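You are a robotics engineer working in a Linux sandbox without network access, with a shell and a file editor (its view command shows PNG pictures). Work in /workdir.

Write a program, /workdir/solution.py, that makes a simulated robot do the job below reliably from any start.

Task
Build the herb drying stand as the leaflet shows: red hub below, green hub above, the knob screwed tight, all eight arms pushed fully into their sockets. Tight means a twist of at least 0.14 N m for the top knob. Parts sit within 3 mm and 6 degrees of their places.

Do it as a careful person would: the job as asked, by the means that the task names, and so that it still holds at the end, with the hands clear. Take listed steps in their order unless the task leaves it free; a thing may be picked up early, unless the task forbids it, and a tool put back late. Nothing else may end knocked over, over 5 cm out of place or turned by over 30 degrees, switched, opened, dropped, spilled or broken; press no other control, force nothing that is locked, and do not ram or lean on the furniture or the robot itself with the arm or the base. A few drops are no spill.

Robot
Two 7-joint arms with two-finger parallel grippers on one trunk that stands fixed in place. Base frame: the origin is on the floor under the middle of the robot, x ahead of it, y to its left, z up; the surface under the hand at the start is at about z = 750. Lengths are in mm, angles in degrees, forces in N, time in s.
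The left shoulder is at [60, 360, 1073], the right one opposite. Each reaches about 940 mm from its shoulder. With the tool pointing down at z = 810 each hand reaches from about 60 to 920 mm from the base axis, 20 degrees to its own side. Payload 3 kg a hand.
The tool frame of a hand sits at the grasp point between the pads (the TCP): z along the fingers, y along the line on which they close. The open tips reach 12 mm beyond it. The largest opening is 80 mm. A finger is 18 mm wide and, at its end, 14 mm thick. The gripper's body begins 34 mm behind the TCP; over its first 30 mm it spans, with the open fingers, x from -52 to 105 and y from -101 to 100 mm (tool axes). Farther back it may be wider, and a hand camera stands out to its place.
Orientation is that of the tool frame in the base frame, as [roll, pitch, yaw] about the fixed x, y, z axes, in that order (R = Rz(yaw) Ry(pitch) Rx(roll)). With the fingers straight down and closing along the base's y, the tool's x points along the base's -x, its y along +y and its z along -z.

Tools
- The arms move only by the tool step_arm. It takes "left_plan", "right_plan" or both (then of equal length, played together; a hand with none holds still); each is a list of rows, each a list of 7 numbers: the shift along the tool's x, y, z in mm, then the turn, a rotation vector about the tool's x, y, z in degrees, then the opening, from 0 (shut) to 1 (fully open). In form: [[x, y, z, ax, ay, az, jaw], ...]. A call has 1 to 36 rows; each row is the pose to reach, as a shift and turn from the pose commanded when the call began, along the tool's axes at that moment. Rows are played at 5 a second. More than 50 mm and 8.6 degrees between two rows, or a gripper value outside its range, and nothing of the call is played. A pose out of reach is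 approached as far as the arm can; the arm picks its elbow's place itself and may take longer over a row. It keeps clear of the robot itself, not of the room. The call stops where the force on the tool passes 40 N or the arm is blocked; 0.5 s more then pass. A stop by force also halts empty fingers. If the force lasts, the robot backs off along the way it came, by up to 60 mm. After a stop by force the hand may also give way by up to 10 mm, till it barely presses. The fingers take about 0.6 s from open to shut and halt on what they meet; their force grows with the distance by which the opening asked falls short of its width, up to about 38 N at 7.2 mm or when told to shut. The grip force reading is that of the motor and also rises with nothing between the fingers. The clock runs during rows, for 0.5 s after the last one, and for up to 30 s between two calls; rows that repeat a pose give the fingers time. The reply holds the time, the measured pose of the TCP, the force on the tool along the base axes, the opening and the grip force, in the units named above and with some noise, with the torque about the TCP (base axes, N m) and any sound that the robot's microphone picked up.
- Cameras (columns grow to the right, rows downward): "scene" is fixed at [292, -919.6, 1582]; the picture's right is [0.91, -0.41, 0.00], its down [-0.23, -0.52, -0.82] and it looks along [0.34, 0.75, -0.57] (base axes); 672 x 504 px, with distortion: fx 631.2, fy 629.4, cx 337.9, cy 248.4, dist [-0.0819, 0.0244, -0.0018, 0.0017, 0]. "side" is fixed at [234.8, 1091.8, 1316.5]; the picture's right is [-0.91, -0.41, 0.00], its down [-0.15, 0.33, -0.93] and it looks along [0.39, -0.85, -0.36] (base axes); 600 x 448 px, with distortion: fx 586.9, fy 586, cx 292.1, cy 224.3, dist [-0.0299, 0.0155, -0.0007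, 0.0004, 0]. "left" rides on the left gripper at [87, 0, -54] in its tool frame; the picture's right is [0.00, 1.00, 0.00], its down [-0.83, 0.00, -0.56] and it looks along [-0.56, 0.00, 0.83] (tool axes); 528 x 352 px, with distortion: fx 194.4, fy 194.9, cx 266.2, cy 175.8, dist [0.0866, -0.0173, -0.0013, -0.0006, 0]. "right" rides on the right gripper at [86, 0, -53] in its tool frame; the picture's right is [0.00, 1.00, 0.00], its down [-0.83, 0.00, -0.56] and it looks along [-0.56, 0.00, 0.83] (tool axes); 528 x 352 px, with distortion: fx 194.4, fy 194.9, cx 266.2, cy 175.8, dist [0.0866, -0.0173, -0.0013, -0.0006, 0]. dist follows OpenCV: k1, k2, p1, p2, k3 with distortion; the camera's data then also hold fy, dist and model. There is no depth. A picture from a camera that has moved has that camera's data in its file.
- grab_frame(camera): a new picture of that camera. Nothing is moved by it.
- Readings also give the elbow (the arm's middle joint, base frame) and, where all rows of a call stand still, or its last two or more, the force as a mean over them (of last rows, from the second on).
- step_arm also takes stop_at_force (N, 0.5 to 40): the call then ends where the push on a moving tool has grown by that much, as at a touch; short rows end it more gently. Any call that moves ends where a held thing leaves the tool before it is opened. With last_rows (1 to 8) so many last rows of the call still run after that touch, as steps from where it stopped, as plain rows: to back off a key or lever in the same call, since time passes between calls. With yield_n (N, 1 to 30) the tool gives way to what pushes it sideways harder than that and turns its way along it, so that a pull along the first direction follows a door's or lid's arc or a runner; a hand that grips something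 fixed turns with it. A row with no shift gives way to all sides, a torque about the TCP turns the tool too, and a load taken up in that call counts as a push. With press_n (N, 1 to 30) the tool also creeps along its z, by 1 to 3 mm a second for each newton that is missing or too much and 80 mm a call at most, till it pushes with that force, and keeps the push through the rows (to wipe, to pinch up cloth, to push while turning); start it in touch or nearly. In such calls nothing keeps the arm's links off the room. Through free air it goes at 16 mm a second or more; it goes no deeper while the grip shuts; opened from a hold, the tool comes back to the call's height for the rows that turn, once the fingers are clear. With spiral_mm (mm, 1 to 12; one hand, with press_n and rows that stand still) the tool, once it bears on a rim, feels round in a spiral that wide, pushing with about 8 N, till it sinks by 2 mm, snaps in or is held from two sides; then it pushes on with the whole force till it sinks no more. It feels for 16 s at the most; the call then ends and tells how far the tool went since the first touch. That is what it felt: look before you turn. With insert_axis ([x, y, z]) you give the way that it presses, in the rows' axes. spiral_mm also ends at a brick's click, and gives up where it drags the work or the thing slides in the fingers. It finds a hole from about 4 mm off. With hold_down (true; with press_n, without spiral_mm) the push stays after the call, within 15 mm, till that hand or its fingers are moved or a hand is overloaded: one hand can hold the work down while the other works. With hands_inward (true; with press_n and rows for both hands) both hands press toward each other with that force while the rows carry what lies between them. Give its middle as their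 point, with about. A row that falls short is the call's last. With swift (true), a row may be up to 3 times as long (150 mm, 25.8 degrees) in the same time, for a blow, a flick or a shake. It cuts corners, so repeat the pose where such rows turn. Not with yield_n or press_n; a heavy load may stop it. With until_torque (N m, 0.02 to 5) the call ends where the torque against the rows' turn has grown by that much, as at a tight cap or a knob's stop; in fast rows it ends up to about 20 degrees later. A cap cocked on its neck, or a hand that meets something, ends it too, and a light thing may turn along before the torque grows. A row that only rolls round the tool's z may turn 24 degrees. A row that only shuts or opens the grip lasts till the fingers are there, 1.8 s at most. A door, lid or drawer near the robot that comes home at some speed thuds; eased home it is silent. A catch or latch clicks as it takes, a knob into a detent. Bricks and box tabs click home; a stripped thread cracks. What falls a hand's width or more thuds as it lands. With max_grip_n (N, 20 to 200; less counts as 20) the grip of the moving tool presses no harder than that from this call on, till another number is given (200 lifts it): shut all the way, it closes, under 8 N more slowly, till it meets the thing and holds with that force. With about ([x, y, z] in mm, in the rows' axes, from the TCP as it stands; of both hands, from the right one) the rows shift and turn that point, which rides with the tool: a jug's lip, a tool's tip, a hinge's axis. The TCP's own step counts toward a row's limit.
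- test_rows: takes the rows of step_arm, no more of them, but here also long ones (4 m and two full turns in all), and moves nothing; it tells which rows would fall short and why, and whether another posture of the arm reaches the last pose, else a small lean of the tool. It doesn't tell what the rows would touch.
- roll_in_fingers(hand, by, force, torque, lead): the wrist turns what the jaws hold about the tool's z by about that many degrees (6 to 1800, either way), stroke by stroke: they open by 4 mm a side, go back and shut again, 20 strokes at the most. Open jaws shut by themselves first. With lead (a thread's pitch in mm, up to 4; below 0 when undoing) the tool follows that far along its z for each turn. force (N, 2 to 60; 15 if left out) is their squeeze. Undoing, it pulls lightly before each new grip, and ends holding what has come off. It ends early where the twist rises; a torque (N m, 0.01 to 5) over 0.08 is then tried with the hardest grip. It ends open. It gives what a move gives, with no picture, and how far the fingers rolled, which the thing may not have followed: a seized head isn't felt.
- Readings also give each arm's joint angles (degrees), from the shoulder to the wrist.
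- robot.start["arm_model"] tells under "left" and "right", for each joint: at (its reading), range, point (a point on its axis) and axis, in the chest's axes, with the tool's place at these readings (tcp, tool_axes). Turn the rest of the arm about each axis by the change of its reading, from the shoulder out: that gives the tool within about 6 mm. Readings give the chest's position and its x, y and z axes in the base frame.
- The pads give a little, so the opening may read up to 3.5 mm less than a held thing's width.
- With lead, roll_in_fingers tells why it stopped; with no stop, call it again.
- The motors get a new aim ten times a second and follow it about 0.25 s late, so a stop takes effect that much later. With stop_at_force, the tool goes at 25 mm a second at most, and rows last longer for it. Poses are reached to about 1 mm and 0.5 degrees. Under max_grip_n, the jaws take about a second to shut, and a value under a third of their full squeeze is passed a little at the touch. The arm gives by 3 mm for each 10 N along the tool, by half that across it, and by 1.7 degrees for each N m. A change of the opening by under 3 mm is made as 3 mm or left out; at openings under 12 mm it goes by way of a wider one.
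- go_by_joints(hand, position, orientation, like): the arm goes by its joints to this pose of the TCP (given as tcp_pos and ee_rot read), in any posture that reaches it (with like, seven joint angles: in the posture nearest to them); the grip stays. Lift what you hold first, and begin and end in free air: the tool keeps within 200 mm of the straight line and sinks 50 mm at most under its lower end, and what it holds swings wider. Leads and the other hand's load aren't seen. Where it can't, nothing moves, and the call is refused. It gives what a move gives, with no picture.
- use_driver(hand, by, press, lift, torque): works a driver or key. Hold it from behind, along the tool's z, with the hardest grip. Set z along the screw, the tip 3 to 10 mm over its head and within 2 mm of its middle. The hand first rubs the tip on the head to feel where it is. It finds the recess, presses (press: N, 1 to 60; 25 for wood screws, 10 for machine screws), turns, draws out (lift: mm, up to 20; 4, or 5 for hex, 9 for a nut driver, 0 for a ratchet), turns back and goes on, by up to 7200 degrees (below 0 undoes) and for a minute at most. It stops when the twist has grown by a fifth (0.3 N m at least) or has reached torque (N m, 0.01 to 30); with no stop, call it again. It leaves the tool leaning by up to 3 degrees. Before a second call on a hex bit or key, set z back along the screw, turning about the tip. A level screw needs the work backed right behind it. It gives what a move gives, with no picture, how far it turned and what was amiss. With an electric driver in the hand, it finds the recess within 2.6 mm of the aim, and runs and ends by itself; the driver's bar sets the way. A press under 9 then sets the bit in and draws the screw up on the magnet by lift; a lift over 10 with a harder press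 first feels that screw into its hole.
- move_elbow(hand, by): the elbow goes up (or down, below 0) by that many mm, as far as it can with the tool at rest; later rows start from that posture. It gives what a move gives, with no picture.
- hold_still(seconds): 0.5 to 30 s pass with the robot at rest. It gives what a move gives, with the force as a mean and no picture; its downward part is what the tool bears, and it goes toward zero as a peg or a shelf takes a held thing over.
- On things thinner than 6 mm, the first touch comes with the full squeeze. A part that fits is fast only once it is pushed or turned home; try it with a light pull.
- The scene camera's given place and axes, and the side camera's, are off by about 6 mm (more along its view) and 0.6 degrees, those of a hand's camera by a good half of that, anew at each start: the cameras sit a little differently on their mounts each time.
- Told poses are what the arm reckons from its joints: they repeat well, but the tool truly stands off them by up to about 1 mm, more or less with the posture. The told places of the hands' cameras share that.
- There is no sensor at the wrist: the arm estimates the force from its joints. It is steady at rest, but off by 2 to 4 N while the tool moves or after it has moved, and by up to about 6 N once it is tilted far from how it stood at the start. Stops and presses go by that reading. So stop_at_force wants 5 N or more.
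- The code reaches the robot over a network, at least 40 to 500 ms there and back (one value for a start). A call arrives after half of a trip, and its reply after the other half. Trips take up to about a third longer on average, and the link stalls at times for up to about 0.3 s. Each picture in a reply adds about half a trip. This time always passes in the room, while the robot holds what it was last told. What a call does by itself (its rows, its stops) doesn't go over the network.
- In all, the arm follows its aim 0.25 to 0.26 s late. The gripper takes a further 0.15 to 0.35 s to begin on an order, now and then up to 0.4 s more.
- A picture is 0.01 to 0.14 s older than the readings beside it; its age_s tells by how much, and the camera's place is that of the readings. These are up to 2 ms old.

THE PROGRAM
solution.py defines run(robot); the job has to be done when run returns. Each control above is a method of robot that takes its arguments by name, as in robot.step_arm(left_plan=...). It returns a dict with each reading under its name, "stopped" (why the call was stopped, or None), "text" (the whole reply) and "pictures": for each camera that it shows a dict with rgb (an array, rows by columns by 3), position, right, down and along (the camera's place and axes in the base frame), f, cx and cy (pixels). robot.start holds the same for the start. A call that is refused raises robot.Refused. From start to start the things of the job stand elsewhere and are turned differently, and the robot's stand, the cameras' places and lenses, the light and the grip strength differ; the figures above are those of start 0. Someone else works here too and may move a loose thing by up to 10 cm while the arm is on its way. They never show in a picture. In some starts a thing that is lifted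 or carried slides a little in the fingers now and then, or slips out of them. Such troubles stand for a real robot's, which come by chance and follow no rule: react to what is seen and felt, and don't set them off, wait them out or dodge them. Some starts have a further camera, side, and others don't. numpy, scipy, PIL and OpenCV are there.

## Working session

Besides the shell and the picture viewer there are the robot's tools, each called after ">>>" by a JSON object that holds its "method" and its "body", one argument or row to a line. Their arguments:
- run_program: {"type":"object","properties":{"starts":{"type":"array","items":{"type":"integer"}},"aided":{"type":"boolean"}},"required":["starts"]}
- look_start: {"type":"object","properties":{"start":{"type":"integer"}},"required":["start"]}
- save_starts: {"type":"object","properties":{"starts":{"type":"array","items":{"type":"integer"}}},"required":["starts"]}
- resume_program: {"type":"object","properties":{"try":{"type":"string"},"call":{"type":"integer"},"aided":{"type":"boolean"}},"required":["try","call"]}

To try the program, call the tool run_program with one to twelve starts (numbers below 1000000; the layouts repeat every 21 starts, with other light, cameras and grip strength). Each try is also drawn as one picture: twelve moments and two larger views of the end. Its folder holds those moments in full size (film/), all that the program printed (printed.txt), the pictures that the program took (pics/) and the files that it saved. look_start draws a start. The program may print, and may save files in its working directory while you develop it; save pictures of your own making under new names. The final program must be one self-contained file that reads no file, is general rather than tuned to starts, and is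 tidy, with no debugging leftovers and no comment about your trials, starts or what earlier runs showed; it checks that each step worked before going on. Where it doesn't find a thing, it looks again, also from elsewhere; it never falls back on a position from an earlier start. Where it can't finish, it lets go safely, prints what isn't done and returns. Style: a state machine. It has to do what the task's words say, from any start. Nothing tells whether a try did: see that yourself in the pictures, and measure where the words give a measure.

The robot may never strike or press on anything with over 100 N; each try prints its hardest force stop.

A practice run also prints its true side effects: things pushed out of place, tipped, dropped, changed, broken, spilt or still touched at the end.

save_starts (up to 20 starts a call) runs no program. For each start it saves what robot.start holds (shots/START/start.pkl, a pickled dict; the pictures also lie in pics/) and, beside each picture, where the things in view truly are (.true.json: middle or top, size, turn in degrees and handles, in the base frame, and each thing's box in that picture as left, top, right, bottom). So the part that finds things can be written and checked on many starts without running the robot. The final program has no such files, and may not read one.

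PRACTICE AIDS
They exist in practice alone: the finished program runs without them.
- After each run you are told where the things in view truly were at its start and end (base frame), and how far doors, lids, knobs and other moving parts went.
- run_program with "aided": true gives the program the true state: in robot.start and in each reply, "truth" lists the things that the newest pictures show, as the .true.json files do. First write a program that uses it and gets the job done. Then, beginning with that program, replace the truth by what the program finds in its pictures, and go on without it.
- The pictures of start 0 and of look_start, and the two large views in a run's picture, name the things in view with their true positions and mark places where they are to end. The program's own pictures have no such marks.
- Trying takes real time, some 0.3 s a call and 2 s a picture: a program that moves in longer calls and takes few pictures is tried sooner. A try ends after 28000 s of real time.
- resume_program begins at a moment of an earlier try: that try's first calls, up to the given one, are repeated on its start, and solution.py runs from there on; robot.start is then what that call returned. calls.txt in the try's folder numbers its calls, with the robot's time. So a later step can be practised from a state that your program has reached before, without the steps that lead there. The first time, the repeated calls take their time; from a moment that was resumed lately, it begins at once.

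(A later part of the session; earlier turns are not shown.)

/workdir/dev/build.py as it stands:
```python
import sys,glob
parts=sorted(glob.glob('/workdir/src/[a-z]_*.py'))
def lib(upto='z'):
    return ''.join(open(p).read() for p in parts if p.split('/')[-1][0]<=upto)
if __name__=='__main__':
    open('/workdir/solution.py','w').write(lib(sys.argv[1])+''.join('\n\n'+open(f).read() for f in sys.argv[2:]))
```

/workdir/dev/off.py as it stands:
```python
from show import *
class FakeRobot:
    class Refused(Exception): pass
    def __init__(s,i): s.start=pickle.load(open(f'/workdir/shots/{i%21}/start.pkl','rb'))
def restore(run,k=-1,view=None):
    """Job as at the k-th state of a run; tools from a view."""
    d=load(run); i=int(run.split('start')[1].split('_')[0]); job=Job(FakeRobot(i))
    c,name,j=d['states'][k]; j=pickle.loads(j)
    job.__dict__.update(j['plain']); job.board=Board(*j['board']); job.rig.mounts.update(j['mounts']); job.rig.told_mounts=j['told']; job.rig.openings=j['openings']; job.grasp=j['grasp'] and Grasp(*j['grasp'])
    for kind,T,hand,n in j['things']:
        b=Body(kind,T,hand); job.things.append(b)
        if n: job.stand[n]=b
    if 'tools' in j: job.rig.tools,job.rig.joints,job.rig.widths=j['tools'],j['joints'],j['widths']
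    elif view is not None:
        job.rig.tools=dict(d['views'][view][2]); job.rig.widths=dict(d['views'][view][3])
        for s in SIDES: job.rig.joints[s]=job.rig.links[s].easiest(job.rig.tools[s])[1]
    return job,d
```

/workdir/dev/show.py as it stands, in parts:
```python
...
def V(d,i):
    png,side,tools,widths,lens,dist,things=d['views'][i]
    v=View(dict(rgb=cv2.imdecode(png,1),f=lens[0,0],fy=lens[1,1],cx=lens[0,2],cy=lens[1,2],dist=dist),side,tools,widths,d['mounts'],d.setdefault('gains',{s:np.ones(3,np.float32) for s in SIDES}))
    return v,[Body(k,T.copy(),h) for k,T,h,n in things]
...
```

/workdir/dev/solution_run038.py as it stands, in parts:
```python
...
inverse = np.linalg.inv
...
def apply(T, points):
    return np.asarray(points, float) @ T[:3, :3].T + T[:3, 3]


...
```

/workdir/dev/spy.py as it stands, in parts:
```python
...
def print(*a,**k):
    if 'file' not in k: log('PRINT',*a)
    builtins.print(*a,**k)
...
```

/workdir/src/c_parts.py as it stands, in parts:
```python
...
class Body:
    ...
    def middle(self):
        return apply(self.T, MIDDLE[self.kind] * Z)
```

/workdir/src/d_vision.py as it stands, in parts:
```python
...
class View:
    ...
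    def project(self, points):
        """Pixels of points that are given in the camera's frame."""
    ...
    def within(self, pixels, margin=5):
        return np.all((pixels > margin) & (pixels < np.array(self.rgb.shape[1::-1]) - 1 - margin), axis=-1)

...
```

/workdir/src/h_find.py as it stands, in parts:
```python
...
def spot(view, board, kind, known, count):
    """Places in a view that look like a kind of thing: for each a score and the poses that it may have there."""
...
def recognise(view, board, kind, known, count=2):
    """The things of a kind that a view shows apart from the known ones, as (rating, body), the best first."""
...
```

```bash
cd /workdir; grep -n "PRINT\|in joint" runs/041_start402/log.txt | tail -70 | cut -c1-160; cat src/d_vision.py | sed -n 120,260p
```

```text
63:[ 743| 227.2|c90|v30] PRINT post: in place
92:[ 856| 291.5|c129|v45] PRINT red: in place
122:[1004| 361.1|c168|v60] PRINT spacer: in place
151:[1103| 433.3|c210|v75] PRINT green: in place
178:[1234| 502.8|c249|v88] PRINT knob: in place
199:[1427| 721.7|c271|v94] PRINT knob: tight
234:[1543| 800.8|c312|v111] PRINT red arm 1: in place
267:[2039| 978.9|c368|v120]   in joint red arm 1 0.8 -1.9
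268:[2050| 978.9|c368|v120]   in joint red arm 2 0.16 0.3
298:[2241|1063.8|c406|v135] PRINT red arm 2: in place
333:[2510|1161.3|c447|v150] PRINT red arm 3: in place
364:[2779|1253.2|c487|v165] PRINT red arm 4: in place
389:[3020|1354.8|c518|v171]   in joint red arm 1 0.83 -1.2
390:[3032|1354.8|c518|v171]   in joint red arm 2 0.84 -1.1
391:[3034|1354.8|c518|v171]   in joint red arm 3 0.98 -0.4
392:[3037|1354.8|c518|v171]   in joint red arm 4 0.93 -0.4
393:[3048|1354.8|c518|v171]   in joint green arm 1 0.16 -0.0
421:[3305|1463.1|c555|v185] PRINT green arm 1: in place
451:[3422|1536.0|c595|v200] PRINT green arm 2: in place
461:[3482|1581.0|c610|v203] PRINT put_in: no place to lay the arm down
475:[3530|1619.5|c620|v206]   in joint red arm 1 0.83 -0.6
476:[3531|1619.5|c620|v206]   in joint red arm 2 0.75 0.1
477:[3533|1619.5|c620|v206]   in joint red arm 3 0.84 -0.5
478:[3533|1619.5|c620|v206]   in joint red arm 4 0.94 -1.3
479:[3534|1619.5|c620|v206]   in joint green arm 1 0.84 -0.0
480:[3534|1619.5|c620|v206]   in joint green arm 2 0.85 -0.7
481:[3536|1619.5|c620|v206]   in joint green arm 3 0.36 -0.2
502:[3586|1664.9|c645|v218] PRINT green arm 3: in place
537:[3706|1753.2|c687|v233] PRINT green arm 4: in place
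551:[3739|1787.1|c699|v236]   in joint red arm 1 0.85 7.3
554:[3746|1795.6|c702|v237]   in joint red arm 1 0.84 13.4
555:[3747|1795.6|c702|v237]   in joint red arm 2 0.86 -0.9
556:[3747|1795.6|c702|v237]   in joint red arm 3 0.95 -1.0
557:[3748|1795.6|c702|v237]   in joint red arm 4 0.95 -1.0
558:[3750|1795.6|c702|v237]   in joint green arm 1 0.83 -1.7
559:[3750|1795.6|c702|v237]   in joint green arm 2 0.93 -0.8
560:[3751|1795.6|c702|v237]   in joint green arm 3 0.91 1.5
561:[3751|1795.6|c702|v237]   in joint green arm 4 0.95 -0.7
562:[3751|1795.6|c702|v237] PRINT inspect: the red arm 1 is not in its place
576:[3782|1824.1|c711|v240]   in joint red arm 1 0.82 -1.5
579:[3793|1835.4|c713|v241]   in joint red arm 1 0.83 -1.8
580:[3794|1835.4|c713|v241]   in joint red arm 2 0.88 -0.9
581:[3795|1835.4|c713|v241]   in joint red arm 3 0.98 -1.2
582:[3796|1835.4|c713|v241]   in joint red arm 4 0.99 0.0
583:[3797|1835.4|c713|v241]   in joint green arm 1 0.87 -0.9
584:[3797|1835.4|c713|v241]   in joint green arm 2 0.95 -0.5
585:[3798|1835.4|c713|v241]   in joint green arm 3 0.92 -1.9
586:[3799|1835.4|c713|v241]   in joint green arm 4 0.96 -1.6
600:[3830|1865.6|c720|v244]   in joint red arm 1 0.86 -0.5
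601:[3831|1865.6|c720|v244]   in joint red arm 2 0.87 -0.8
602:[3831|1865.6|c720|v244]   in joint red arm 3 0.99 -1.1
603:[3832|1865.6|c720|v244]   in joint red arm 4 0.98 -0.4
604:[3835|1865.6|c720|v244]   in joint green arm 1 0.74 -1.4
605:[3835|1865.6|c720|v244]   in joint green arm 2 0.95 -0.0
606:[3836|1865.6|c720|v244]   in joint green arm 3 0.93 -1.8
607:[3836|1865.6|c720|v244]   in joint green arm 4 0.93 -0.6
608:[3842|1879.9|c723|v244] PRINT The stand is built.
        self.pixels = view.project(self.points)
        along = view.project(apply(T, rows[:, :3] + 0.1 * rows[:, 3:6])) - self.pixels
        self.normals = unit(along[:, ::-1] * (1, -1))
        outward = view.project(apply(T, rows[:, :3] + 0.1 * across)) - self.pixels
        self.normals *= np.where(np.sum(outward * self.normals, 1) < 0, -1, 1)[:, None]

    def search(self, span):
        """For each point the offset (px) of the best edge within span along its normal, and its weight."""
        steps = np.arange(-span - 3, span + 3.01, 0.5)
        line = self.pixels[:, None] + steps[:, None] * self.normals[:, None]
        along = (self.normals[:, ::-1] * (1, -1))[:, None]
        profile = sum(self.view.sample(line + k * along) for k in (-1, 0, 1)) / 3
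        n = len(steps) - 10

        def at(values, k):
            return values[:, 5 + k:5 + k + n]

        change = (at(profile, 2) - at(profile, -2)) / 2 + at(profile, 1) - at(profile, -1)
        strength = np.linalg.norm(change, axis=2)
        like = likeness(profile, self.shape.colour)
        inner, outer = (at(like, -3) + at(like, -5)) / 2, (at(like, 3) + at(like, 5)) / 2
        fits = 0.1 + 0.4 * np.maximum(inner, outer)
        fits = np.where(self.outline[:, None], (0.05 + inner) * (1 - 0.75 * outer), fits)
        fits = np.where(self.hole[:, None], (change.sum(2) < 0) * (0.3 + 0.7 * inner), fits)
        worth = fits * ramp(strength, 6, 40)
        peak = np.zeros_like(strength, bool)
        peak[:, 1:-1] = (strength[:, 1:-1] >= strength[:, :-2]) & (strength[:, 1:-1] > strength[:, 2:])
        offsets = steps[5:-5]
        best = np.argmax(peak * worth * strength ** 0.3 * np.exp(-(offsets / span) ** 2), 1).clip(1, n - 2)
        row = np.arange(len(best))
        a, b, c = (strength[row, best + k] for k in (-1, 0, 1))
        fine = 0.25 * np.clip((a - c) / np.minimum(a - 2 * b + c, -1e-6), -1, 1)
        return offsets[best] + fine, (peak * worth)[row, best]

    def slopes(self, T):
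        """How the points move along their normals (px) as a frame at T (camera's frame) shifts and turns."""
        gradient = np.column_stack([np.sum((self.view.project(self.points + 0.05 * d) - self.pixels) * self.normals, 1)
                                    for d in (X, Y, Z)]) / 0.05 @ T[:3, :3]
        return np.hstack([gradient, np.radians(np.cross(apply(inverse(T), self.points), gradient))])


class Free:
    """Bodies whose common pose is to be measured, and how far it may be off along and about the axes of pivot.

    Riders move with them, but their edges are not looked at."""

    def __init__(self, bodies, spread, pivot=None, riders=()):
        self.bodies, self.riders, self.spread = bodies, list(riders), np.asarray(spread, float)
        self.pivot = bodies[0].T @ shift(z=MIDDLE[bodies[0].kind]) if pivot is None else pivot
        self.rests = [inverse(self.pivot) @ body.T for body in bodies + self.riders]
        self.step = np.zeros(6)
        self.tally = np.zeros((1, 2))   # for each view, how many edge points were expected and how many found

    def place(self, step):
        self.step = step
        for body, rest in zip(self.bodies + self.riders, self.rests):
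            body.T = self.pivot @ nudge(step) @ rest

    @property
    def in_view(self):
        return self.tally[:, 0].sum() >= 30

    def match(self, views=slice(None)):
        """The share of the expected edges that were found."""
        expected, found = self.tally[views].sum(0)
        return found / max(expected, 20)

    def lever(self, point, tools):
        """How a point (base frame) that rides with the bodies moves with their step."""
        T = self.bodies[0].placed(tools) @ inverse(self.rests[0])
        return T[:3, :3] @ np.hstack([np.eye(3), np.radians(np.cross(np.eye(3), apply(inverse(T), point))).T])


# How far a camera's pose and the outlines (px) may be off: in any view, and in that of a hand on what it holds.
VIEW_SPREAD = np.array([0.75, 0.75, 0.75, 0.1, 0.1, 0.1, 0.15])
OWN_SPREAD = np.array([0.3, 0.3, 0.3, 0.08, 0.08, 0.08, 0.15])
MOUNT_SPREAD = np.array([4.0, 4.0, 5.0, 0.4, 0.4, 0.4])


def fit(views, free, others=(), spans=(6, 4, 3, 2, 2), told_mount=None):
    """Moves the free bodies until their edges lie on those of the views; gives the covariance of their steps.

    With told_mount, the mount of the views' camera is measured too."""
    moving = [body for f in free for body in f.bodies]
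    others = moving + [body for body in others if body not in moving]
    lead = 6 * len(free) + 6
    cameras = [OWN_SPREAD if any(body.hand == view.side for body in moving) else VIEW_SPREAD for view in views]
    spread = np.concatenate([f.spread for f in free] + [MOUNT_SPREAD] + cameras)
    drift = np.zeros((len(views), 7))
    mounts, side = views[0].mounts, views[0].side
    for span in spans:
        off = np.zeros(6) if told_mount is None else between(told_mount, mounts[side])
        H = np.diag(spread ** -2.0)
        pull = -np.concatenate([f.step for f in free] + [off, drift.ravel()]) / spread ** 2
        for i, f in enumerate(free):
            f.tally = np.zeros((len(views), 2))
            for (v, view), (body, rest) in product(enumerate(views), zip(f.bodies, f.rests)):
                eye = view.eye @ nudge(drift[v, :6])
                edges = Edges(view, eye, body, others)
                if len(edges.points) < 4:
                    continue
                offset, weight = edges.search(span + 1.5 * body.shape.roughness)
                miss = offset - drift[v, 6] * edges.outline
                J = np.zeros((len(miss), len(spread)))
                J[:, 6 * i:6 * i + 6] = edges.slopes(inverse(eye) @ body.placed(view.tools) @ inverse(rest))
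                camera = -edges.slopes(HERE)
                J[:, lead - 6:lead] = camera * (told_mount is not None)
                J[:, lead + 7 * v:lead + 7 * v + 7] = np.column_stack([camera, edges.outline])
                plain = edges.outline | edges.hole
                slack = 1 + body.shape.roughness * view.lens[0, 0] / edges.points[:, 2]
                found = ramp(weight, 0.02, 0.25) * ramp(np.abs(miss) / slack, 1.6, 0.8)
                f.tally[v] += plain.sum(), found[plain].sum()
                weight = weight / (1 + (miss / slack / (0.3 * span)) ** 2) ** 1.5 / (0.7 * slack) ** 2
                H += J.T @ (J * weight[:, None])
                pull += J.T @ (weight * miss)
        variances = np.linalg.inv(H)
        step = variances @ pull
        drift += step[lead:].reshape(-1, 7)
        if told_mount is not None:
            mounts[side] = mounts[side] @ nudge(step[lead - 6:lead])
        for i, f in enumerate(free):
            f.place(f.step + step[6 * i:6 * i + 6])
    return variances


def measure(views, free, others=(), tries=6, enough=0.85, hints=()):
    """Fits from the believed pose, then from the hinted steps and others near it as long as the match is poor.

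    Gives the best match."""
    guesses = np.random.default_rng(tries).normal(size=(tries - 1, 6)) * free.spread * 0.7
    best = None
    for step in (free.step, *hints, *(free.step + guesses)):
        free.place(step)
        fit(views, [free], others)
        if best is None or free.match() > best[0] + 0.01:
            best = free.match(), free.step, free.tally
        if best[0] > enough:
            break
    free.place(best[1])
    free.tally = best[2]
    return best[0]
```

```bash
cd /workdir; sed -n 118,175p runs/041_start435/log.txt | cut -c1-250; sed -n 538,582p runs/041_start402/log.txt | cut -c1-200; OMP_NUM_THREADS=1 python3 dev/show.py 041_start402 234 235 236 237 240 241
```

```text
[1004| 400.7|c165|v53]   took 29.2 25.8
[1008| 403.5|c167|v54]   measure spacer [54] 0.89 [87] [ 0.96  0.47 -0.13  0.01 -0.88  0.01]
[1008| 403.5|c167|v54] == put_in spacer
[1019| 411.3|c171|v55]   measure spacer [55] 0.79 [89] [ 0.41  0.12 -0.22 -0.13 -0.33 -0.13]
[1036| 411.3|c171|v55]   fit [55] post [0.0] [0] [0. 0. 0. 0. 0. 0.] spacer [0.77] [90] [-0.01  0.03  0.   -0.08  0.04 -0.08]
[1036| 411.3|c171|v55]   gauge doubt 3.219
[1041| 418.6|c173|v56]   fit [56] post [0.0] [0] [0. 0. 0. 0. 0. 0.] spacer [0.83] [88] [-0.18  0.    0.08  0.05  0.13  0.05]
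[1041| 418.6|c173|v56]   gauge doubt 3.142
[1045| 418.6|c173|v56]   vantage left n6 far118 rise5 head115 lean85 3.7s
[1052| 425.1|c176|v57]   fit [56, 57] post [0.0, 0.78] [ 0 74] [-0.22 -0.11  1.05  0.44 -0.44 -1.5 ] spacer [0.8, 0.7] [ 84 107] [-2.03 -0.14  1.21  0.26  1.    0.26]
[1052| 425.1|c176|v57]   gauge doubt 1.327
[1060| 425.1|c176|v57]   vantage left n6 far197 rise6 head54 lean53 8.6s
[1067| 431.4|c178|v58]   fit [56, 57, 58] post [0.0, 0.7, 0.99] [  0  71 177] [ 0.88  0.4   0.39 -0.52  0.69  0.74] spacer [0.75, 0.69, 0.87] [ 87 107  52] [-0.28  0.03 -0.03 -0.05  0.16 -0.05]
[1067| 431.4|c178|v58]   gauge doubt 0.336
[1072| 433.6|c181|v60]   fit [57, 59, 60] post [0.61, 0.98, 0.0] [ 72 177   0] [ 0.23 -0.12  0.05 -0.01 -0.1   0.26] spacer [0.72, 0.87, 0.74] [107  52  98] [ 0.08  0.05 -0.13  0.2   0.46  0.2 ]
[1072| 433.6|c181|v60]   gauge doubt 0.356
[1075| 433.6|c182|v60]   STOP step_arm stopped in row 13 (right hand): the force on the tool changed by as much as was asked; the commanded pose now lies on the row's line, as far along as the tool got [array([ 0. , -0.5, -1.9]), array([ 2.8, -2.1, -
[1077| 438.5|c184|v62]   fit [61, 62] post [0.97, 0.0] [161   0] [ 0.05 -0.04 -0.05 -0.34 -0.63  0.23] spacer [0.79, 0.81] [96 87] [ 0.95  0.13 -0.43 -0.17 -0.77 -0.17]
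[1077| 438.5|c184|v62]   height 55.0 told 54.0 F [2.8, -2.1, -1.3]
[1083| 444.4|c188|v64]   fit [63, 64] post [0.98, 0.0] [179   0] [ 0.09 -0.07 -0.14 -0.26 -0.49  0.78] spacer [0.87, 0.79] [52 87] [ 1.13  0.11 -0.58  0.09 -0.98  0.08]
[1083| 444.4|c188|v64]   gauge doubt 1.864
[1086| 444.4|c189|v64]   STOP step_arm stopped in row 13 (right hand): the force on the tool changed by as much as was asked; the commanded pose now lies on the row's line, as far along as the tool got [array([-0.2, -0.6, -2.3]), array([ 1. , -2.2,  
[1089| 449.1|c191|v66]   fit [65, 66] post [0.98, 0.0] [161   0] [ 0.12  0.11 -0.14 -0.18 -0.4  -0.44] spacer [0.83, 0.83] [65 87] [-0.07  0.   -0.01  0.02 -0.05  0.02]
[1089| 449.1|c191|v66]   height 55.2 told 55.1 F [1.0, -2.2, 2.5]
[1095| 455.0|c195|v68]   fit [67, 68] post [0.98, 0.0] [181   0] [ 0.16  0.08 -0.07 -0.19 -0.52  0.18] spacer [0.85, 0.83] [53 87] [ 0.16  0.02 -0.12 -0.1  -0.32 -0.11]
[1095| 455.0|c195|v68]   gauge doubt 1.921
[1097| 455.0|c196|v68]   STOP step_arm stopped in row 13 (right hand): the force on the tool changed by as much as was asked; the commanded pose now lies on the row's line, as far along as the tool got [array([ 0.1, -0.7, -2.1]), array([ 1.5, -1.5,  
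[1100| 459.7|c198|v70]   fit [69, 70] post [0.97, 0.0] [161   0] [-0.08 -0.09 -0.18 -0.15 -0.13 -0.05] spacer [0.85, 0.86] [53 87] [-0.04 -0.05  0.05 -0.03  0.16 -0.03]
[1100| 459.7|c198|v70]   height 55.5 told 55.4 F [1.5, -1.5, 1.0]
[1108| 465.6|c202|v72]   fit [71, 72] post [0.98, 0.0] [181   0] [ 0.04  0.16 -0.09 -0.18 -0.37  0.18] spacer [0.83, 0.83] [52 87] [ 0.05  0.06  0.01 -0.15  0.24 -0.15]
[1108| 465.6|c202|v72]   gauge doubt 2.078
[1111| 465.6|c203|v72]   STOP step_arm stopped in row 12 (right hand): the force on the tool changed by as much as was asked; the commanded pose now lies on the row's line, as far along as the tool got [array([ 0.3, -1.4, -2.2]), array([ 2.5, -0.4, -
[1114| 470.0|c205|v74]   fit [73, 74] post [0.98, 0.0] [161   0] [ 0.01 -0.01 -0.18 -0.01 -0.08  0.36] spacer [0.91, 0.88] [53 87] [-0.08 -0.07  0.02  0.    0.03  0.  ]
[1114| 470.0|c205|v74]   height 56.8 told 56.7 F [2.5, -0.4, -0.6]
[1116| 474.1|c206|v74] PRINT put_in: the spacer does not go in
[1116| 474.1|c206|v74] == recover spacer
[1129| 481.6|c209|v74]   vantage left n6 far193 rise55 head108 lean40 5.9s
[1136| 487.1|c212|v75]   measure foot [75] 0.95 [534] [ 0.66 -0.67 -0.08 -0.65  0.39 -0.43]
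[1136| 487.1|c212|v75]   measure post [75] 0.93 [376] [-0.32 -0.13 -0.07 -0.06  0.17 -0.04]
[1136| 487.1|c212|v75]   measure foot [75] 1.00 [159] [-0.28 -0.06  0.05 -0.31 -0.49  0.  ]
[1142| 487.1|c212|v75]   vantage left n6 far200 rise58 head-142 lean49 6.0s
[1151| 495.6|c216|v76]   measure foot [75, 76] 0.94 [534 542] [-0.12 -0.38 -0.06 -0.14  0.05 -0.16]
[1152| 495.6|c216|v76]   measure post [75, 76] 0.93 [375 382] [-0.32 -0.24 -0.12 -0.13  0.19 -0.08]
[1153| 495.6|c216|v76]   measure foot [75, 76] 1.00 [159 157] [-0.14 -0.01  0.06 -0.16 -0.61 -0.01]
[1158| 495.6|c216|v76]   vantage left n6 far206 rise32 head163 lean34 5.4s
[1168| 503.8|c219|v77]   measure foot [75, 76, 77] 0.93 [533 540 533] [-0.43  0.48  0.02  0.08  0.11  0.01]
[1169| 503.8|c219|v77]   measure post [75, 76, 77] 0.93 [375 382 375] [-0.01 -0.12 -0.09  0.    0.01 -0.03]
[1170| 503.8|c219|v77]   measure foot [75, 76, 77] 0.94 [159 158 157] [ 0.07 -0.02  0.05 -0.2  -0.47 -0.01]
[1171| 503.8|c219|v77]   in joint red 0.92 0.4
[1171| 503.8|c219|v77] == put_in spacer
[1182| 515.7|c225|v78]   measure spacer [78] 0.88 [88] [ 0.62 -0.14 -0.35 -0.44 -0.1  -0.45]
[1183| 515.7|c225|v78]   fit [78] post [0.0] [0] [0. 0. 0. 0. 0. 0.] spacer [0.88] [88] [ 0.06 -0.01 -0.03 -0.12 -0.04 -0.12]
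[1183| 515.7|c225|v78]   gauge doubt 3.203
[1186| 518.8|c227|v79]   fit [79] post [0.0] [0] [0. 0. 0. 0. 0. 0.] spacer [0.88] [87] [ 0.09 -0.01 -0.05 -0.06  0.02 -0.06]
[1186| 518.8|c227|v79]   gauge doubt 3.146
[1195| 518.8|c227|v79]   vantage left n6 far225 rise2 head111 lean89 8.9s
[1202| 525.4|c229|v80]   fit [79, 80] post [0.0, 0.97] [  0 193] [ 0.18  0.21  0.74  0.36 -0.09  0.15] spacer [0.89, 0.75] [87 86] [-1.48  0.1   0.97 -0.01  0.84 -0.  ]
[1202| 525.4|c229|v80]   gauge doubt 2.02
[3706|1753.2|c687|v233] == inspect None
[3714|1761.9|c690|v233]   vantage right n6 far227 rise62 head-56 lean2 4.5s
[3719|1770.9|c694|v234]   measure foot [234] 0.87 [1163] [ 0.58  0.85 -0.07  0.1  -0.27 -0.12]
[3719|1770.9|c694|v234]   measure post [234] 0.86 [1075] [-0.19 -0.64  0.01 -0.29  0.12 -0.03]
[3719|1770.9|c694|v234]   measure foot [234] 1.00 [88] [-0.12 -0.02 -0.02  0.07 -0.04  0.  ]
[3722|1770.9|c694|v234]   vantage right n6 far191 rise59 head-174 lean12 2.4s
[3726|1778.3|c696|v235]   measure foot [234, 235] 0.84 [1163 1052] [-0.75  0.3   0.15  0.03  0.24 -0.11]
[3728|1778.3|c696|v235]   measure post [234, 235] 0.83 [1073  923] [ 0.11  0.02  0.14  0.   -0.06 -0.  ]
[3728|1778.3|c696|v235]   measure foot [234, 235] 0.98 [ 91 129] [-0.14 -0.08 -0.02 -0.04 -0.25 -0.  ]
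[3731|1778.3|c696|v235]   vantage right n6 far240 rise53 head102 lean2 2.9s
[3736|1787.1|c699|v236]   measure foot [234, 235, 236] 0.84 [1164 1054 1164] [-0.15  0.37  0.02  0.11  0.1  -0.04]
[3738|1787.1|c699|v236]   measure post [234, 235, 236] 0.83 [1074  926 1035] [ 0.16  0.17  0.01  0.07 -0.08  0.02]
[3738|1787.1|c699|v236]   measure foot [234, 235, 236] 0.99 [ 90 128 127] [-0.07 -0.03 -0.07 -0.18 -0.28 -0.  ]
[3739|1787.1|c699|v236]   in joint red arm 1 0.85 7.3
[3741|1787.1|c699|v236]   vantage right n6 far164 rise64 head-180 lean8 2.2s
[3746|1795.6|c702|v237]   measure red [234, 235, 236, 237] 0.78 [132  81  95  60] [ 0.27  0.74 -0.36  0.4  -0.04 -0.08]
[3746|1795.6|c702|v237]   in joint red arm 1 0.84 13.4
[3747|1795.6|c702|v237]   in joint red arm 2 0.86 -0.9
[3747|1795.6|c702|v237]   in joint red arm 3 0.95 -1.0
[3748|1795.6|c702|v237]   in joint red arm 4 0.95 -1.0
[3750|1795.6|c702|v237]   in joint green arm 1 0.83 -1.7
[3750|1795.6|c702|v237]   in joint green arm 2 0.93 -0.8
[3751|1795.6|c702|v237]   in joint green arm 3 0.91 1.5
[3751|1795.6|c702|v237]   in joint green arm 4 0.95 -0.7
[3751|1795.6|c702|v237] PRINT inspect: the red arm 1 is not in its place
[3751|1795.6|c702|v237] == recover red arm 1
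[3753|1795.6|c702|v237]   vantage right n6 far198 rise61 head-159 lean9 1.6s
[3758|1807.0|c705|v238]   measure foot [238] 0.81 [1056] [-0.15 -0.83  0.02 -0.31 -0.25  0.18]
[3759|1807.0|c705|v238]   measure post [238] 0.81 [976] [-0.04 -0.28  0.02 -0.17  0.01 -0.07]
[3759|1807.0|c705|v238]   measure foot [238] 0.97 [77] [-0.01 -0.13  0.09 -0.05 -0.09 -0.  ]
[3761|1807.0|c705|v238]   vantage right n6 far208 rise53 head-51 lean13 2.5s
[3767|1815.7|c708|v239]   measure foot [238, 239] 0.84 [1054 1110] [ 0.91 -0.03  0.14  0.11 -0.07 -0.03]
[3768|1815.7|c708|v239]   measure post [238, 239] 0.83 [ 978 1011] [ 0.06 -0.2   0.11 -0.06 -0.05  0.  ]
[3768|1815.7|c708|v239]   measure foot [238, 239] 0.98 [78 98] [-0.03  0.    0.13  0.17 -0.1  -0.01]
[3771|1815.7|c708|v239]   vantage right n6 far261 rise54 head65 lean33 2.9s
[3777|1824.1|c711|v240]   measure foot [238, 239, 240] 0.84 [1054 1111 1181] [-0.08  0.23  0.02  0.02  0.05  0.05]
[3779|1824.1|c711|v240]   measure post [238, 239, 240] 0.82 [ 977 1012 1041] [-0.08 -0.07 -0.06 -0.04  0.04  0.01]
[3779|1824.1|c711|v240]   measure foot [238, 239, 240] 0.98 [ 78  98 142] [ 0.06  0.16  0.09 -0.02  0.02 -0.01]
[3782|1824.1|c711|v240]   in joint red arm 1 0.82 -1.5
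[3784|1824.1|c711|v240]   vantage right n6 far179 rise63 head-86 lean3 2.4s
[3791|1835.4|c713|v241]   measure red [238, 239, 240, 241] 0.84 [103 114  96 109] [ 1.06  0.4  -0.45  0.2  -0.47 -0.43]
[3793|1835.4|c713|v241]   in joint red arm 1 0.83 -1.8
[3794|1835.4|c713|v241]   in joint red arm 2 0.88 -0.9
[3795|1835.4|c713|v241]   in joint red arm 3 0.98 -1.2
[3796|1835.4|c713|v241]   in joint red arm 4 0.99 0.0
```

View /tmp/a.png

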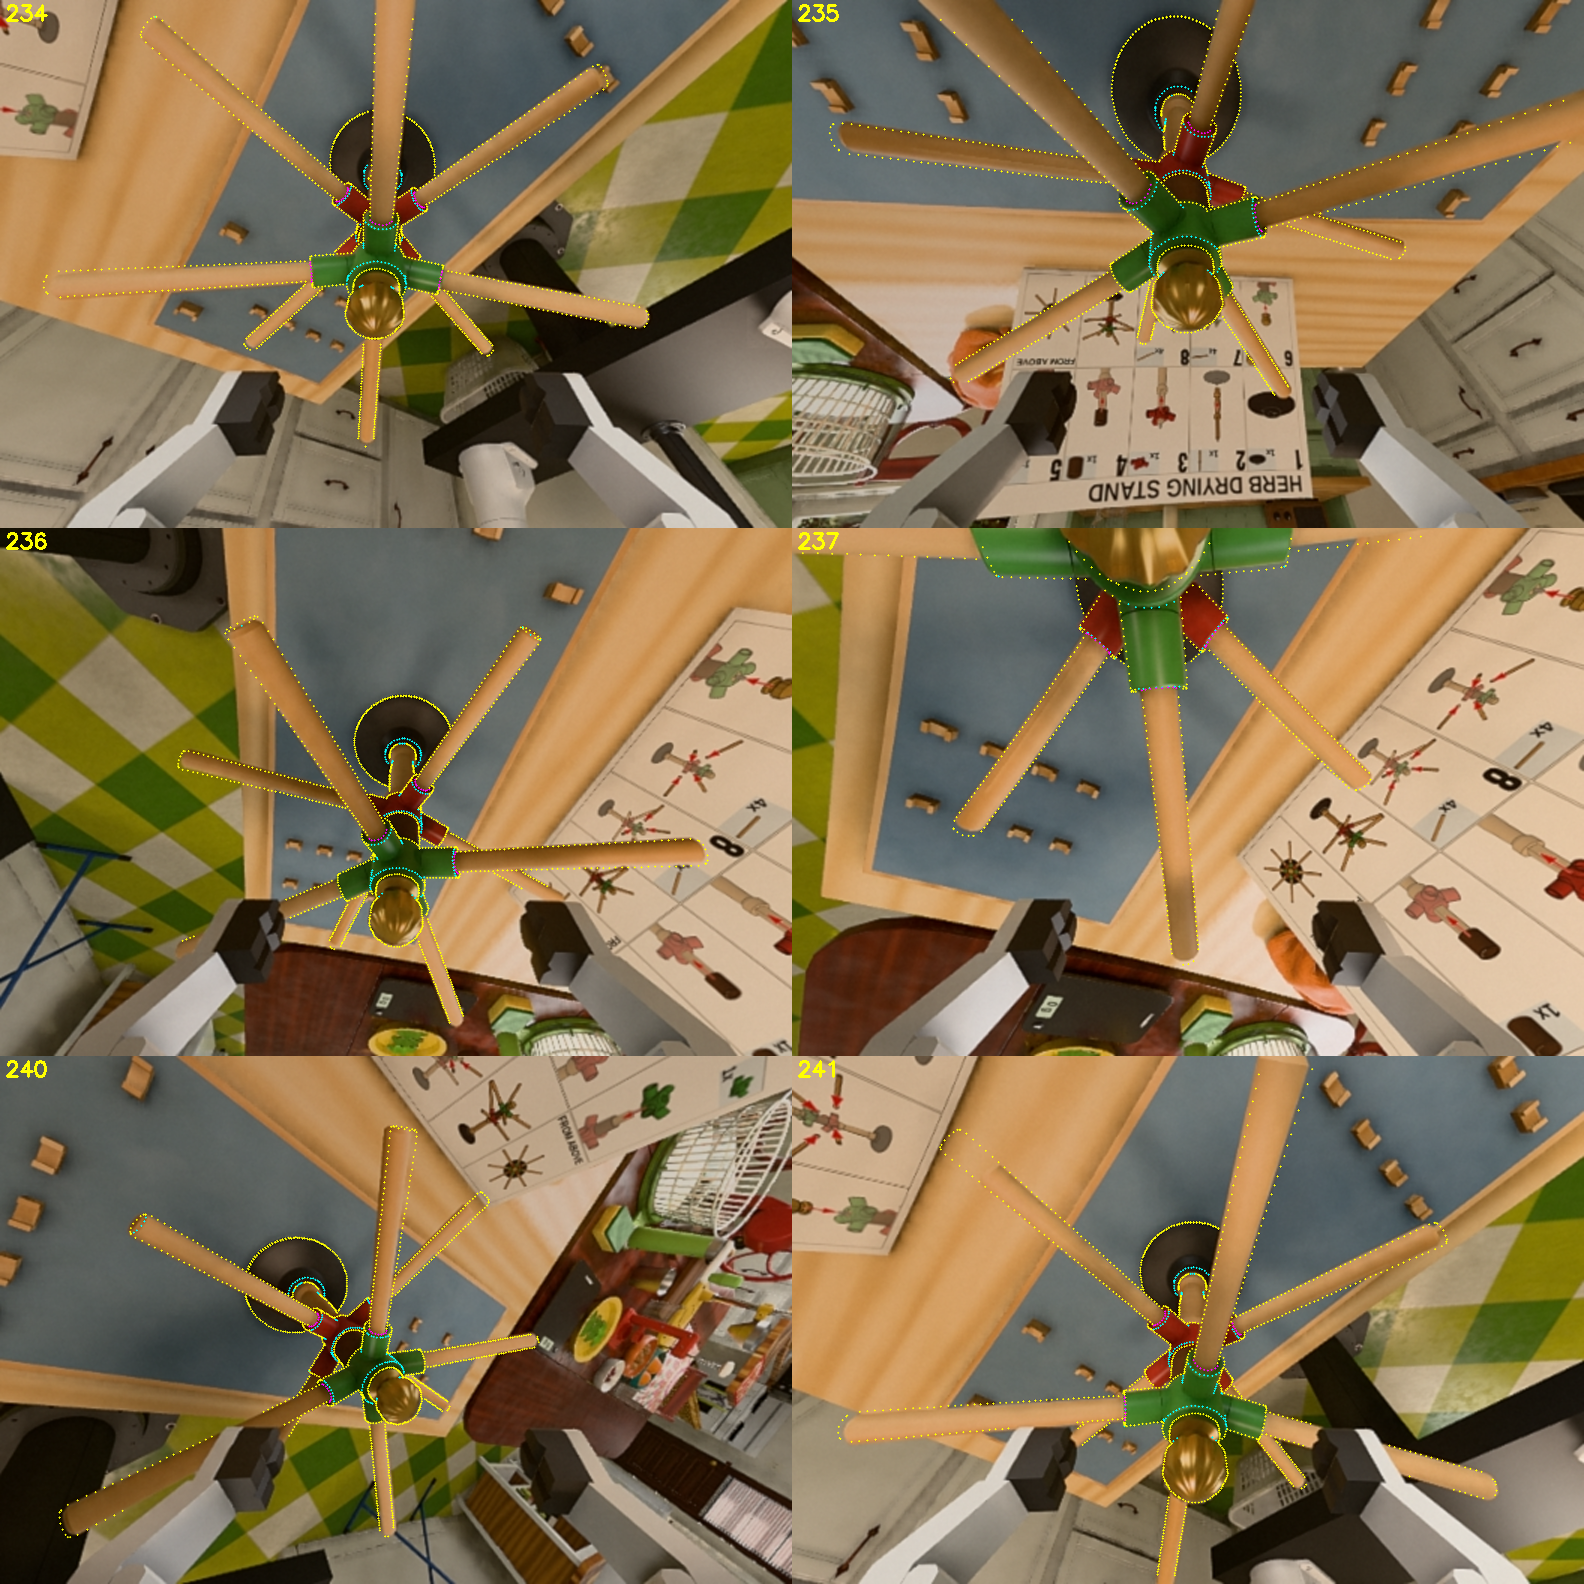

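```bash
cd /workdir; sed -n 175,192p runs/041_start435/log.txt | cut -c1-250; OMP_NUM_THREADS=1 python3 dev/show.py 041_start435 56 57 58 61 80 81
```

```text
[1202| 525.4|c229|v80]   gauge doubt 2.02
[1209| 525.4|c229|v80]   vantage left n6 far241 rise-0 head159 lean95 7.1s
[1216| 530.6|c231|v81]   fit [79, 80, 81] post [0.0, 0.96, 0.98] [  0 191 209] [-0.39  0.35 -0.33 -0.18  0.23 -3.1 ] spacer [0.78, 0.81, 0.84] [106  75  88] [-0.38 -0.15  0.13  0.66  1.18  0.65]
[1216| 530.6|c231|v81]   gauge doubt 0.589
[1222| 533.0|c234|v83]   fit [80, 82, 83] post [0.96, 0.98, 0.0] [191 211   0] [-0.01  0.06 -0.43 -0.03  0.02 -1.08] spacer [0.96, 0.84, 0.77] [ 51  90 113] [-0.42  0.1   0.15 -0.01  0.5  -0.  ]
[1222| 533.0|c234|v83]   gauge doubt 0.579
[1229| 537.8|c237|v85]   fit [84, 85] post [0.98, 0.0] [199   0] [-0.01 -0.27  0.13 -0.28  0.1  -0.89] spacer [0.94, 0.78] [ 32 100] [ 0.46  0.01 -0.13 -0.2  -0.93 -0.19]
[1229| 537.8|c237|v85]   height 48.5 told 48.2 F [-0.8, -1.7, -2.2]
[1237| 542.7|c240|v87]   fit [86, 87] post [0.98, 0.8] [152  16] [-0.03 -0.27 -0.02  0.12 -0.04  1.61] spacer [0.95, 0.8] [ 25 100] [ 0.64 -0.01 -0.32 -0.05 -0.96 -0.05]
[1237| 542.7|c240|v87]   height 24.4 told 23.7 F [-0.3, -0.4, 0.2]
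[1240| 547.1|c244|v89]   measure post [88, 89] 0.78 [208  16] [-0.07 -0.43 -0.39  0.06 -0.03  0.23]
[1241| 547.1|c244|v89]   measure spacer [88, 89] 0.87 [65 59] [ 0.15 -0.07 -0.19  0.09  0.13  0.  ]
[1241| 547.1|c244|v89] PRINT spacer: in place
[1241| 547.1|c244|v89] == fetch green
[1245| 553.6|c246|v89]   vantage right n6 far137 rise61 head-156 lean16 2.3s
[1251| 563.0|c251|v90]   measure green [90] 0.93 [275] [-0.8  -0.36 -0.97 -0.14  0.02  1.22]
[1251| 563.0|c251|v90]   located green [ 910.75 -418.79  765.02] [0.12 0.06 0.99]
[1251| 563.0|c251|v90]   plan green [ 910.75 -418.79  765.02] NONE
```

View /tmp/a.png

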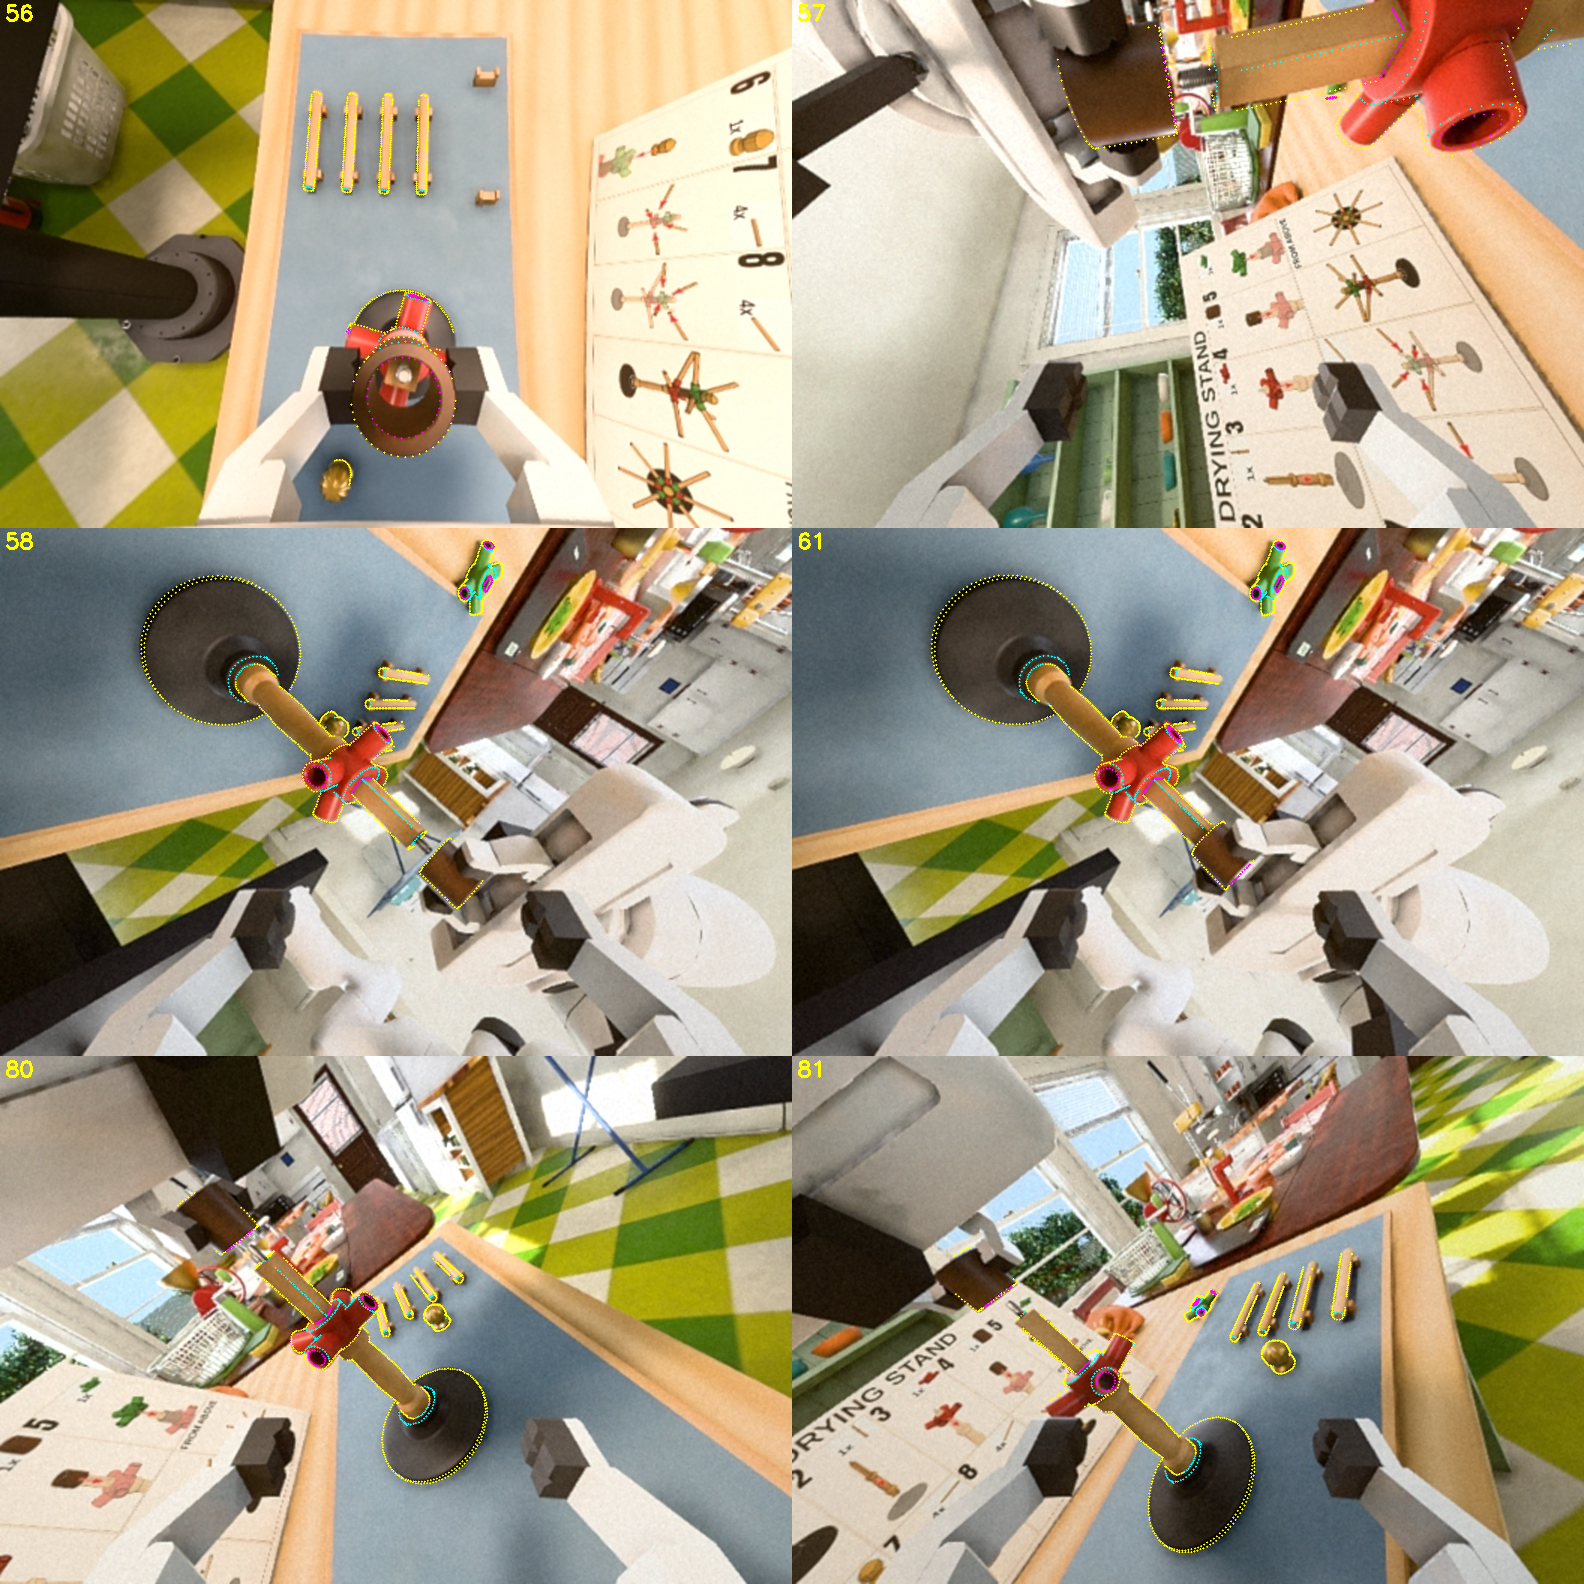

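```bash
cd /workdir; sed -n 1,75p src/d_vision.py; cat > dev/t43.py <<'EOF'
from off import *
import time
job,d=restore('041_start427',-1)
truth=np.array([920,122,764.])
for i in map(int,sys.argv[1:]):
    v,things=V(d,i); things=[b for b in things if b.kind!='knob']
    p=apply(inverse(v.eye),truth); px=v.project(p[None])[0]
    if not v.within(px[None],5)[0]: print(i,'out'); continue
    t=time.time()
    sp=spot(v,job.board,'knob',things,3)
    print(i,'dist',round(np.linalg.norm(p)),px.round(),[(round(s,2),apply(o[0],17*Z).round(),len(o)) for s,o in sp])
    print('    ',[(round(s,2),b.middle.round(),b.T[:3,2].round(1)) for s,b in recognise(v,job.board,'knob',things,2)],round(time.time()-t,1))
EOF
cd dev; OMP_NUM_THREADS=1 python3 t43.py 22 23 24 84 85 86 87 88 90 91 92 94 95 96 101 105 109 129
```

```text
# ----------------------------------------------------------------------------
# Vision: colours, and poses from edges
# ----------------------------------------------------------------------------

def ramp(value, none, full):
    return np.clip((value - none) / (full - none), 0, 1)


def likeness(rgb, colour):
    """How much each pixel looks like a material, from 0 to 1."""
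    r, g, b = np.moveaxis(np.maximum(rgb, 0) + 6.0, -1, 0)
    warm, cool, top = np.log(r / g), np.log(b / g), np.maximum(np.maximum(r, g), b)
    if colour == "red":
        return ramp(warm, 0.42, 0.7) * ramp(warm + cool, -0.15, 0.15)
    if colour == "green":
        return ramp(warm, -0.1, -0.25) * ramp(cool, -0.12, -0.3)
    if colour == "wood":
        return ramp(warm - cool, 0.15, 0.4) * ramp(warm, 0.0, 0.1) * ramp(warm, 0.8, 0.6) * ramp(top, 45, 80)
    if colour == "brass":
        return ramp(cool, -0.35, -0.7) * ramp(warm, -0.05, 0.08) * ramp(warm, 0.7, 0.5)
    if colour == "brown":
        matt = ramp(warm, 0.18, 0.35) * ramp(cool, -0.15, -0.35) * ramp(top, 190, 140)
        return np.maximum(matt, 0.4 * ramp(warm, -0.02, 0.1) * ramp(top, 240, 205)) * ramp(warm, 1.0, 0.8)
    if colour == "iron":
        grey = ramp(warm - cool, -0.12, 0.08) * ramp(warm - cool, 0.75, 0.5) * ramp(top, 210, 160)
        return np.maximum(grey, 0.6 * ramp(top, 70, 40))
    if colour == "dull":   # the mat under any colour cast
        return ramp(warm - cool, 0.4, 0.25) * ramp(cool, -0.28, -0.18) * ramp(top, 35, 60) * ramp(top, 245, 225)
    if colour == "rubber":
        return ramp(top, 140, 90)
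    return ramp(warm - cool, 0.16, 0.02) * ramp(cool, -0.2, -0.1) * ramp(top, 35, 60)   # the blue mat


def camera_pose(picture):
    return frame(picture["position"], picture["along"], picture["right"])


def behind(eye, points, bodies, tools, grow):
    """Which points (base frame) one of the bodies, grown by some mm, hides from eye."""
    rays, reach = unit(points - eye), np.linalg.norm(points - eye, axis=1)
    found = np.zeros(len(points), bool)
    for body in bodies:
        back = inverse(body.placed(tools))
        found |= body.shape.hit(apply(back, eye), rays @ back[:3, :3].T, reach - 2.5 * grow, grow)
    return found


def hand_bodies(widths, side):
    """Both hands as things that may block the view of one hand's camera."""
    return [Body("hand", HERE, s, gripper_shape(width, s != side)) for s, width in widths.items()]


class View:
    """One picture of a hand's camera, with where both hands stood. Mounts and colour gains may be amended later."""

    def __init__(self, picture, side, tools, widths, mounts, gains):
        self.side, self.tools, self.mounts, self.gains = side, tools, mounts, gains
        self.rgb = np.asarray(picture["rgb"], np.float32)
        self.lens = np.array([[picture["f"], 0, picture["cx"]],
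                              [0, picture.get("fy", picture["f"]), picture["cy"]], [0, 0, 1.0]])
        self.dist = np.asarray(picture.get("dist", np.zeros(5)), float)
        self.hands = hand_bodies(widths, side)

    @property
    def eye(self):
        return self.tools[self.side] @ self.mounts[self.side]

    def project(self, points):
        """Pixels of points that are given in the camera's frame."""
        x, y = np.clip(points[:, :2] / np.maximum(points[:, 2:], 1.0), -1.9, 1.9).T
        k1, k2, p1, p2, k3 = self.dist
        r2 = np.minimum(x * x + y * y, 3.6)
        gain = 1 + r2 * (k1 + r2 * (k2 + r2 * k3))
22 dist 358 [161.  69.] [(0.5, array([556., 489., 767.]), 2), (0.4, array([558., 279., 767.]), 2), (0.37, array([554., 415., 767.]), 2)]
     [] 5.4
23 dist 345 [191. 183.] [(0.49, array([558., -37., 767.]), 2), (0.46, array([556., -93., 767.]), 2), (0.47, array([562., 123., 767.]), 2)]
     [] 4.9
24 out
84 dist 389 [432. 106.] [(0.41, array([562., 113., 767.]), 2), (0.43, array([558., 341., 767.]), 2), (0.32, array([562., 243., 767.]), 2)]
     [] 5.0
85 dist 378 [241.  66.] [(0.43, array([560., 109., 767.]), 2), (0.38, array([ 554., -117.,  767.]), 2), (0.37, array([ 554., -163.,  767.]), 2)]
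     [] 7.5
86 out
87 out
88 dist 358 [318.  30.] [(0.47, array([558., -61., 767.]), 2), (0.45, array([560., 103., 767.]), 2), (0.42, array([ 556., -115.,  767.]), 2)]
     [(np.float64(0.99), array([538., 106., 767.]), array([-0., -0.,  1.]))] 6.5
90 dist 387 [361. 243.] [(0.29, array([554., 379., 767.]), 2), (0.3, array([554., 417., 767.]), 2), (0.26, array([558., 301., 767.]), 2)]
     [] 4.8
91 dist 371 [287.  25.] [(0.38, array([558., -53., 767.]), 2), (0.31, array([554., 323., 767.]), 2), (0.33, array([ 554., -173.,  767.]), 2)]
     [] 7.1
92 out
94 dist 381 [393. 113.] [(0.45, array([560., 339., 767.]), 2), (0.49, array([562., 123., 767.]), 2), (0.32, array([554., 461., 767.]), 2)]
     [] 5.5
95 dist 392 [190.  64.] [(0.42, array([560., 113., 767.]), 2), (0.44, array([914., 117., 767.]), 2), (0.36, array([ 554., -137.,  767.]), 2)]
     [(np.float64(1.3), array([916., 118., 767.]), array([-0., -0.,  1.]))] 5.4
96 dist 166 [328.  95.] [(0.4, array([610.,  97., 776.]), 2), (0.43, array([588.,  35., 776.]), 2)]
     [] 6.3
101 dist 169 [342.  78.] [(0.65, array([920., 121., 764.]), 1), (0.42, array([896., 221., 767.]), 2)]
     [(np.float64(1.56), array([920., 121., 764.]), array([-0.2,  1. ,  0. ]))] 3.2
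105 dist 155 [326.  88.] [(0.38, array([566.,  41., 764.]), 1), (0.29, array([ 572., -409.,  767.]), 2)]
     [(np.float64(0.86), array([ 564., -415.,  767.]), array([ 0., -0.,  1.]))] 5.8
109 dist 170 [277. 122.] [(0.62, array([916., 121., 767.]), 2), (0.46, array([896., 191., 767.]), 2)]
     [(np.float64(1.54), array([919., 121., 764.]), array([-0.2,  1. ,  0. ]))] 4.3
129 dist 163 [275. 126.] [(0.3, array([ 622., -385.,  764.]), 1), (0.52, array([922., 117., 767.]), 2)]
     [(np.float64(1.4), array([920., 124., 767.]), array([ 0., -0.,  1.])), (np.float64(0.95), array([ 612., -401.,  764.]), array([-0.5, -0.9, -0. ]))] 4.8
```

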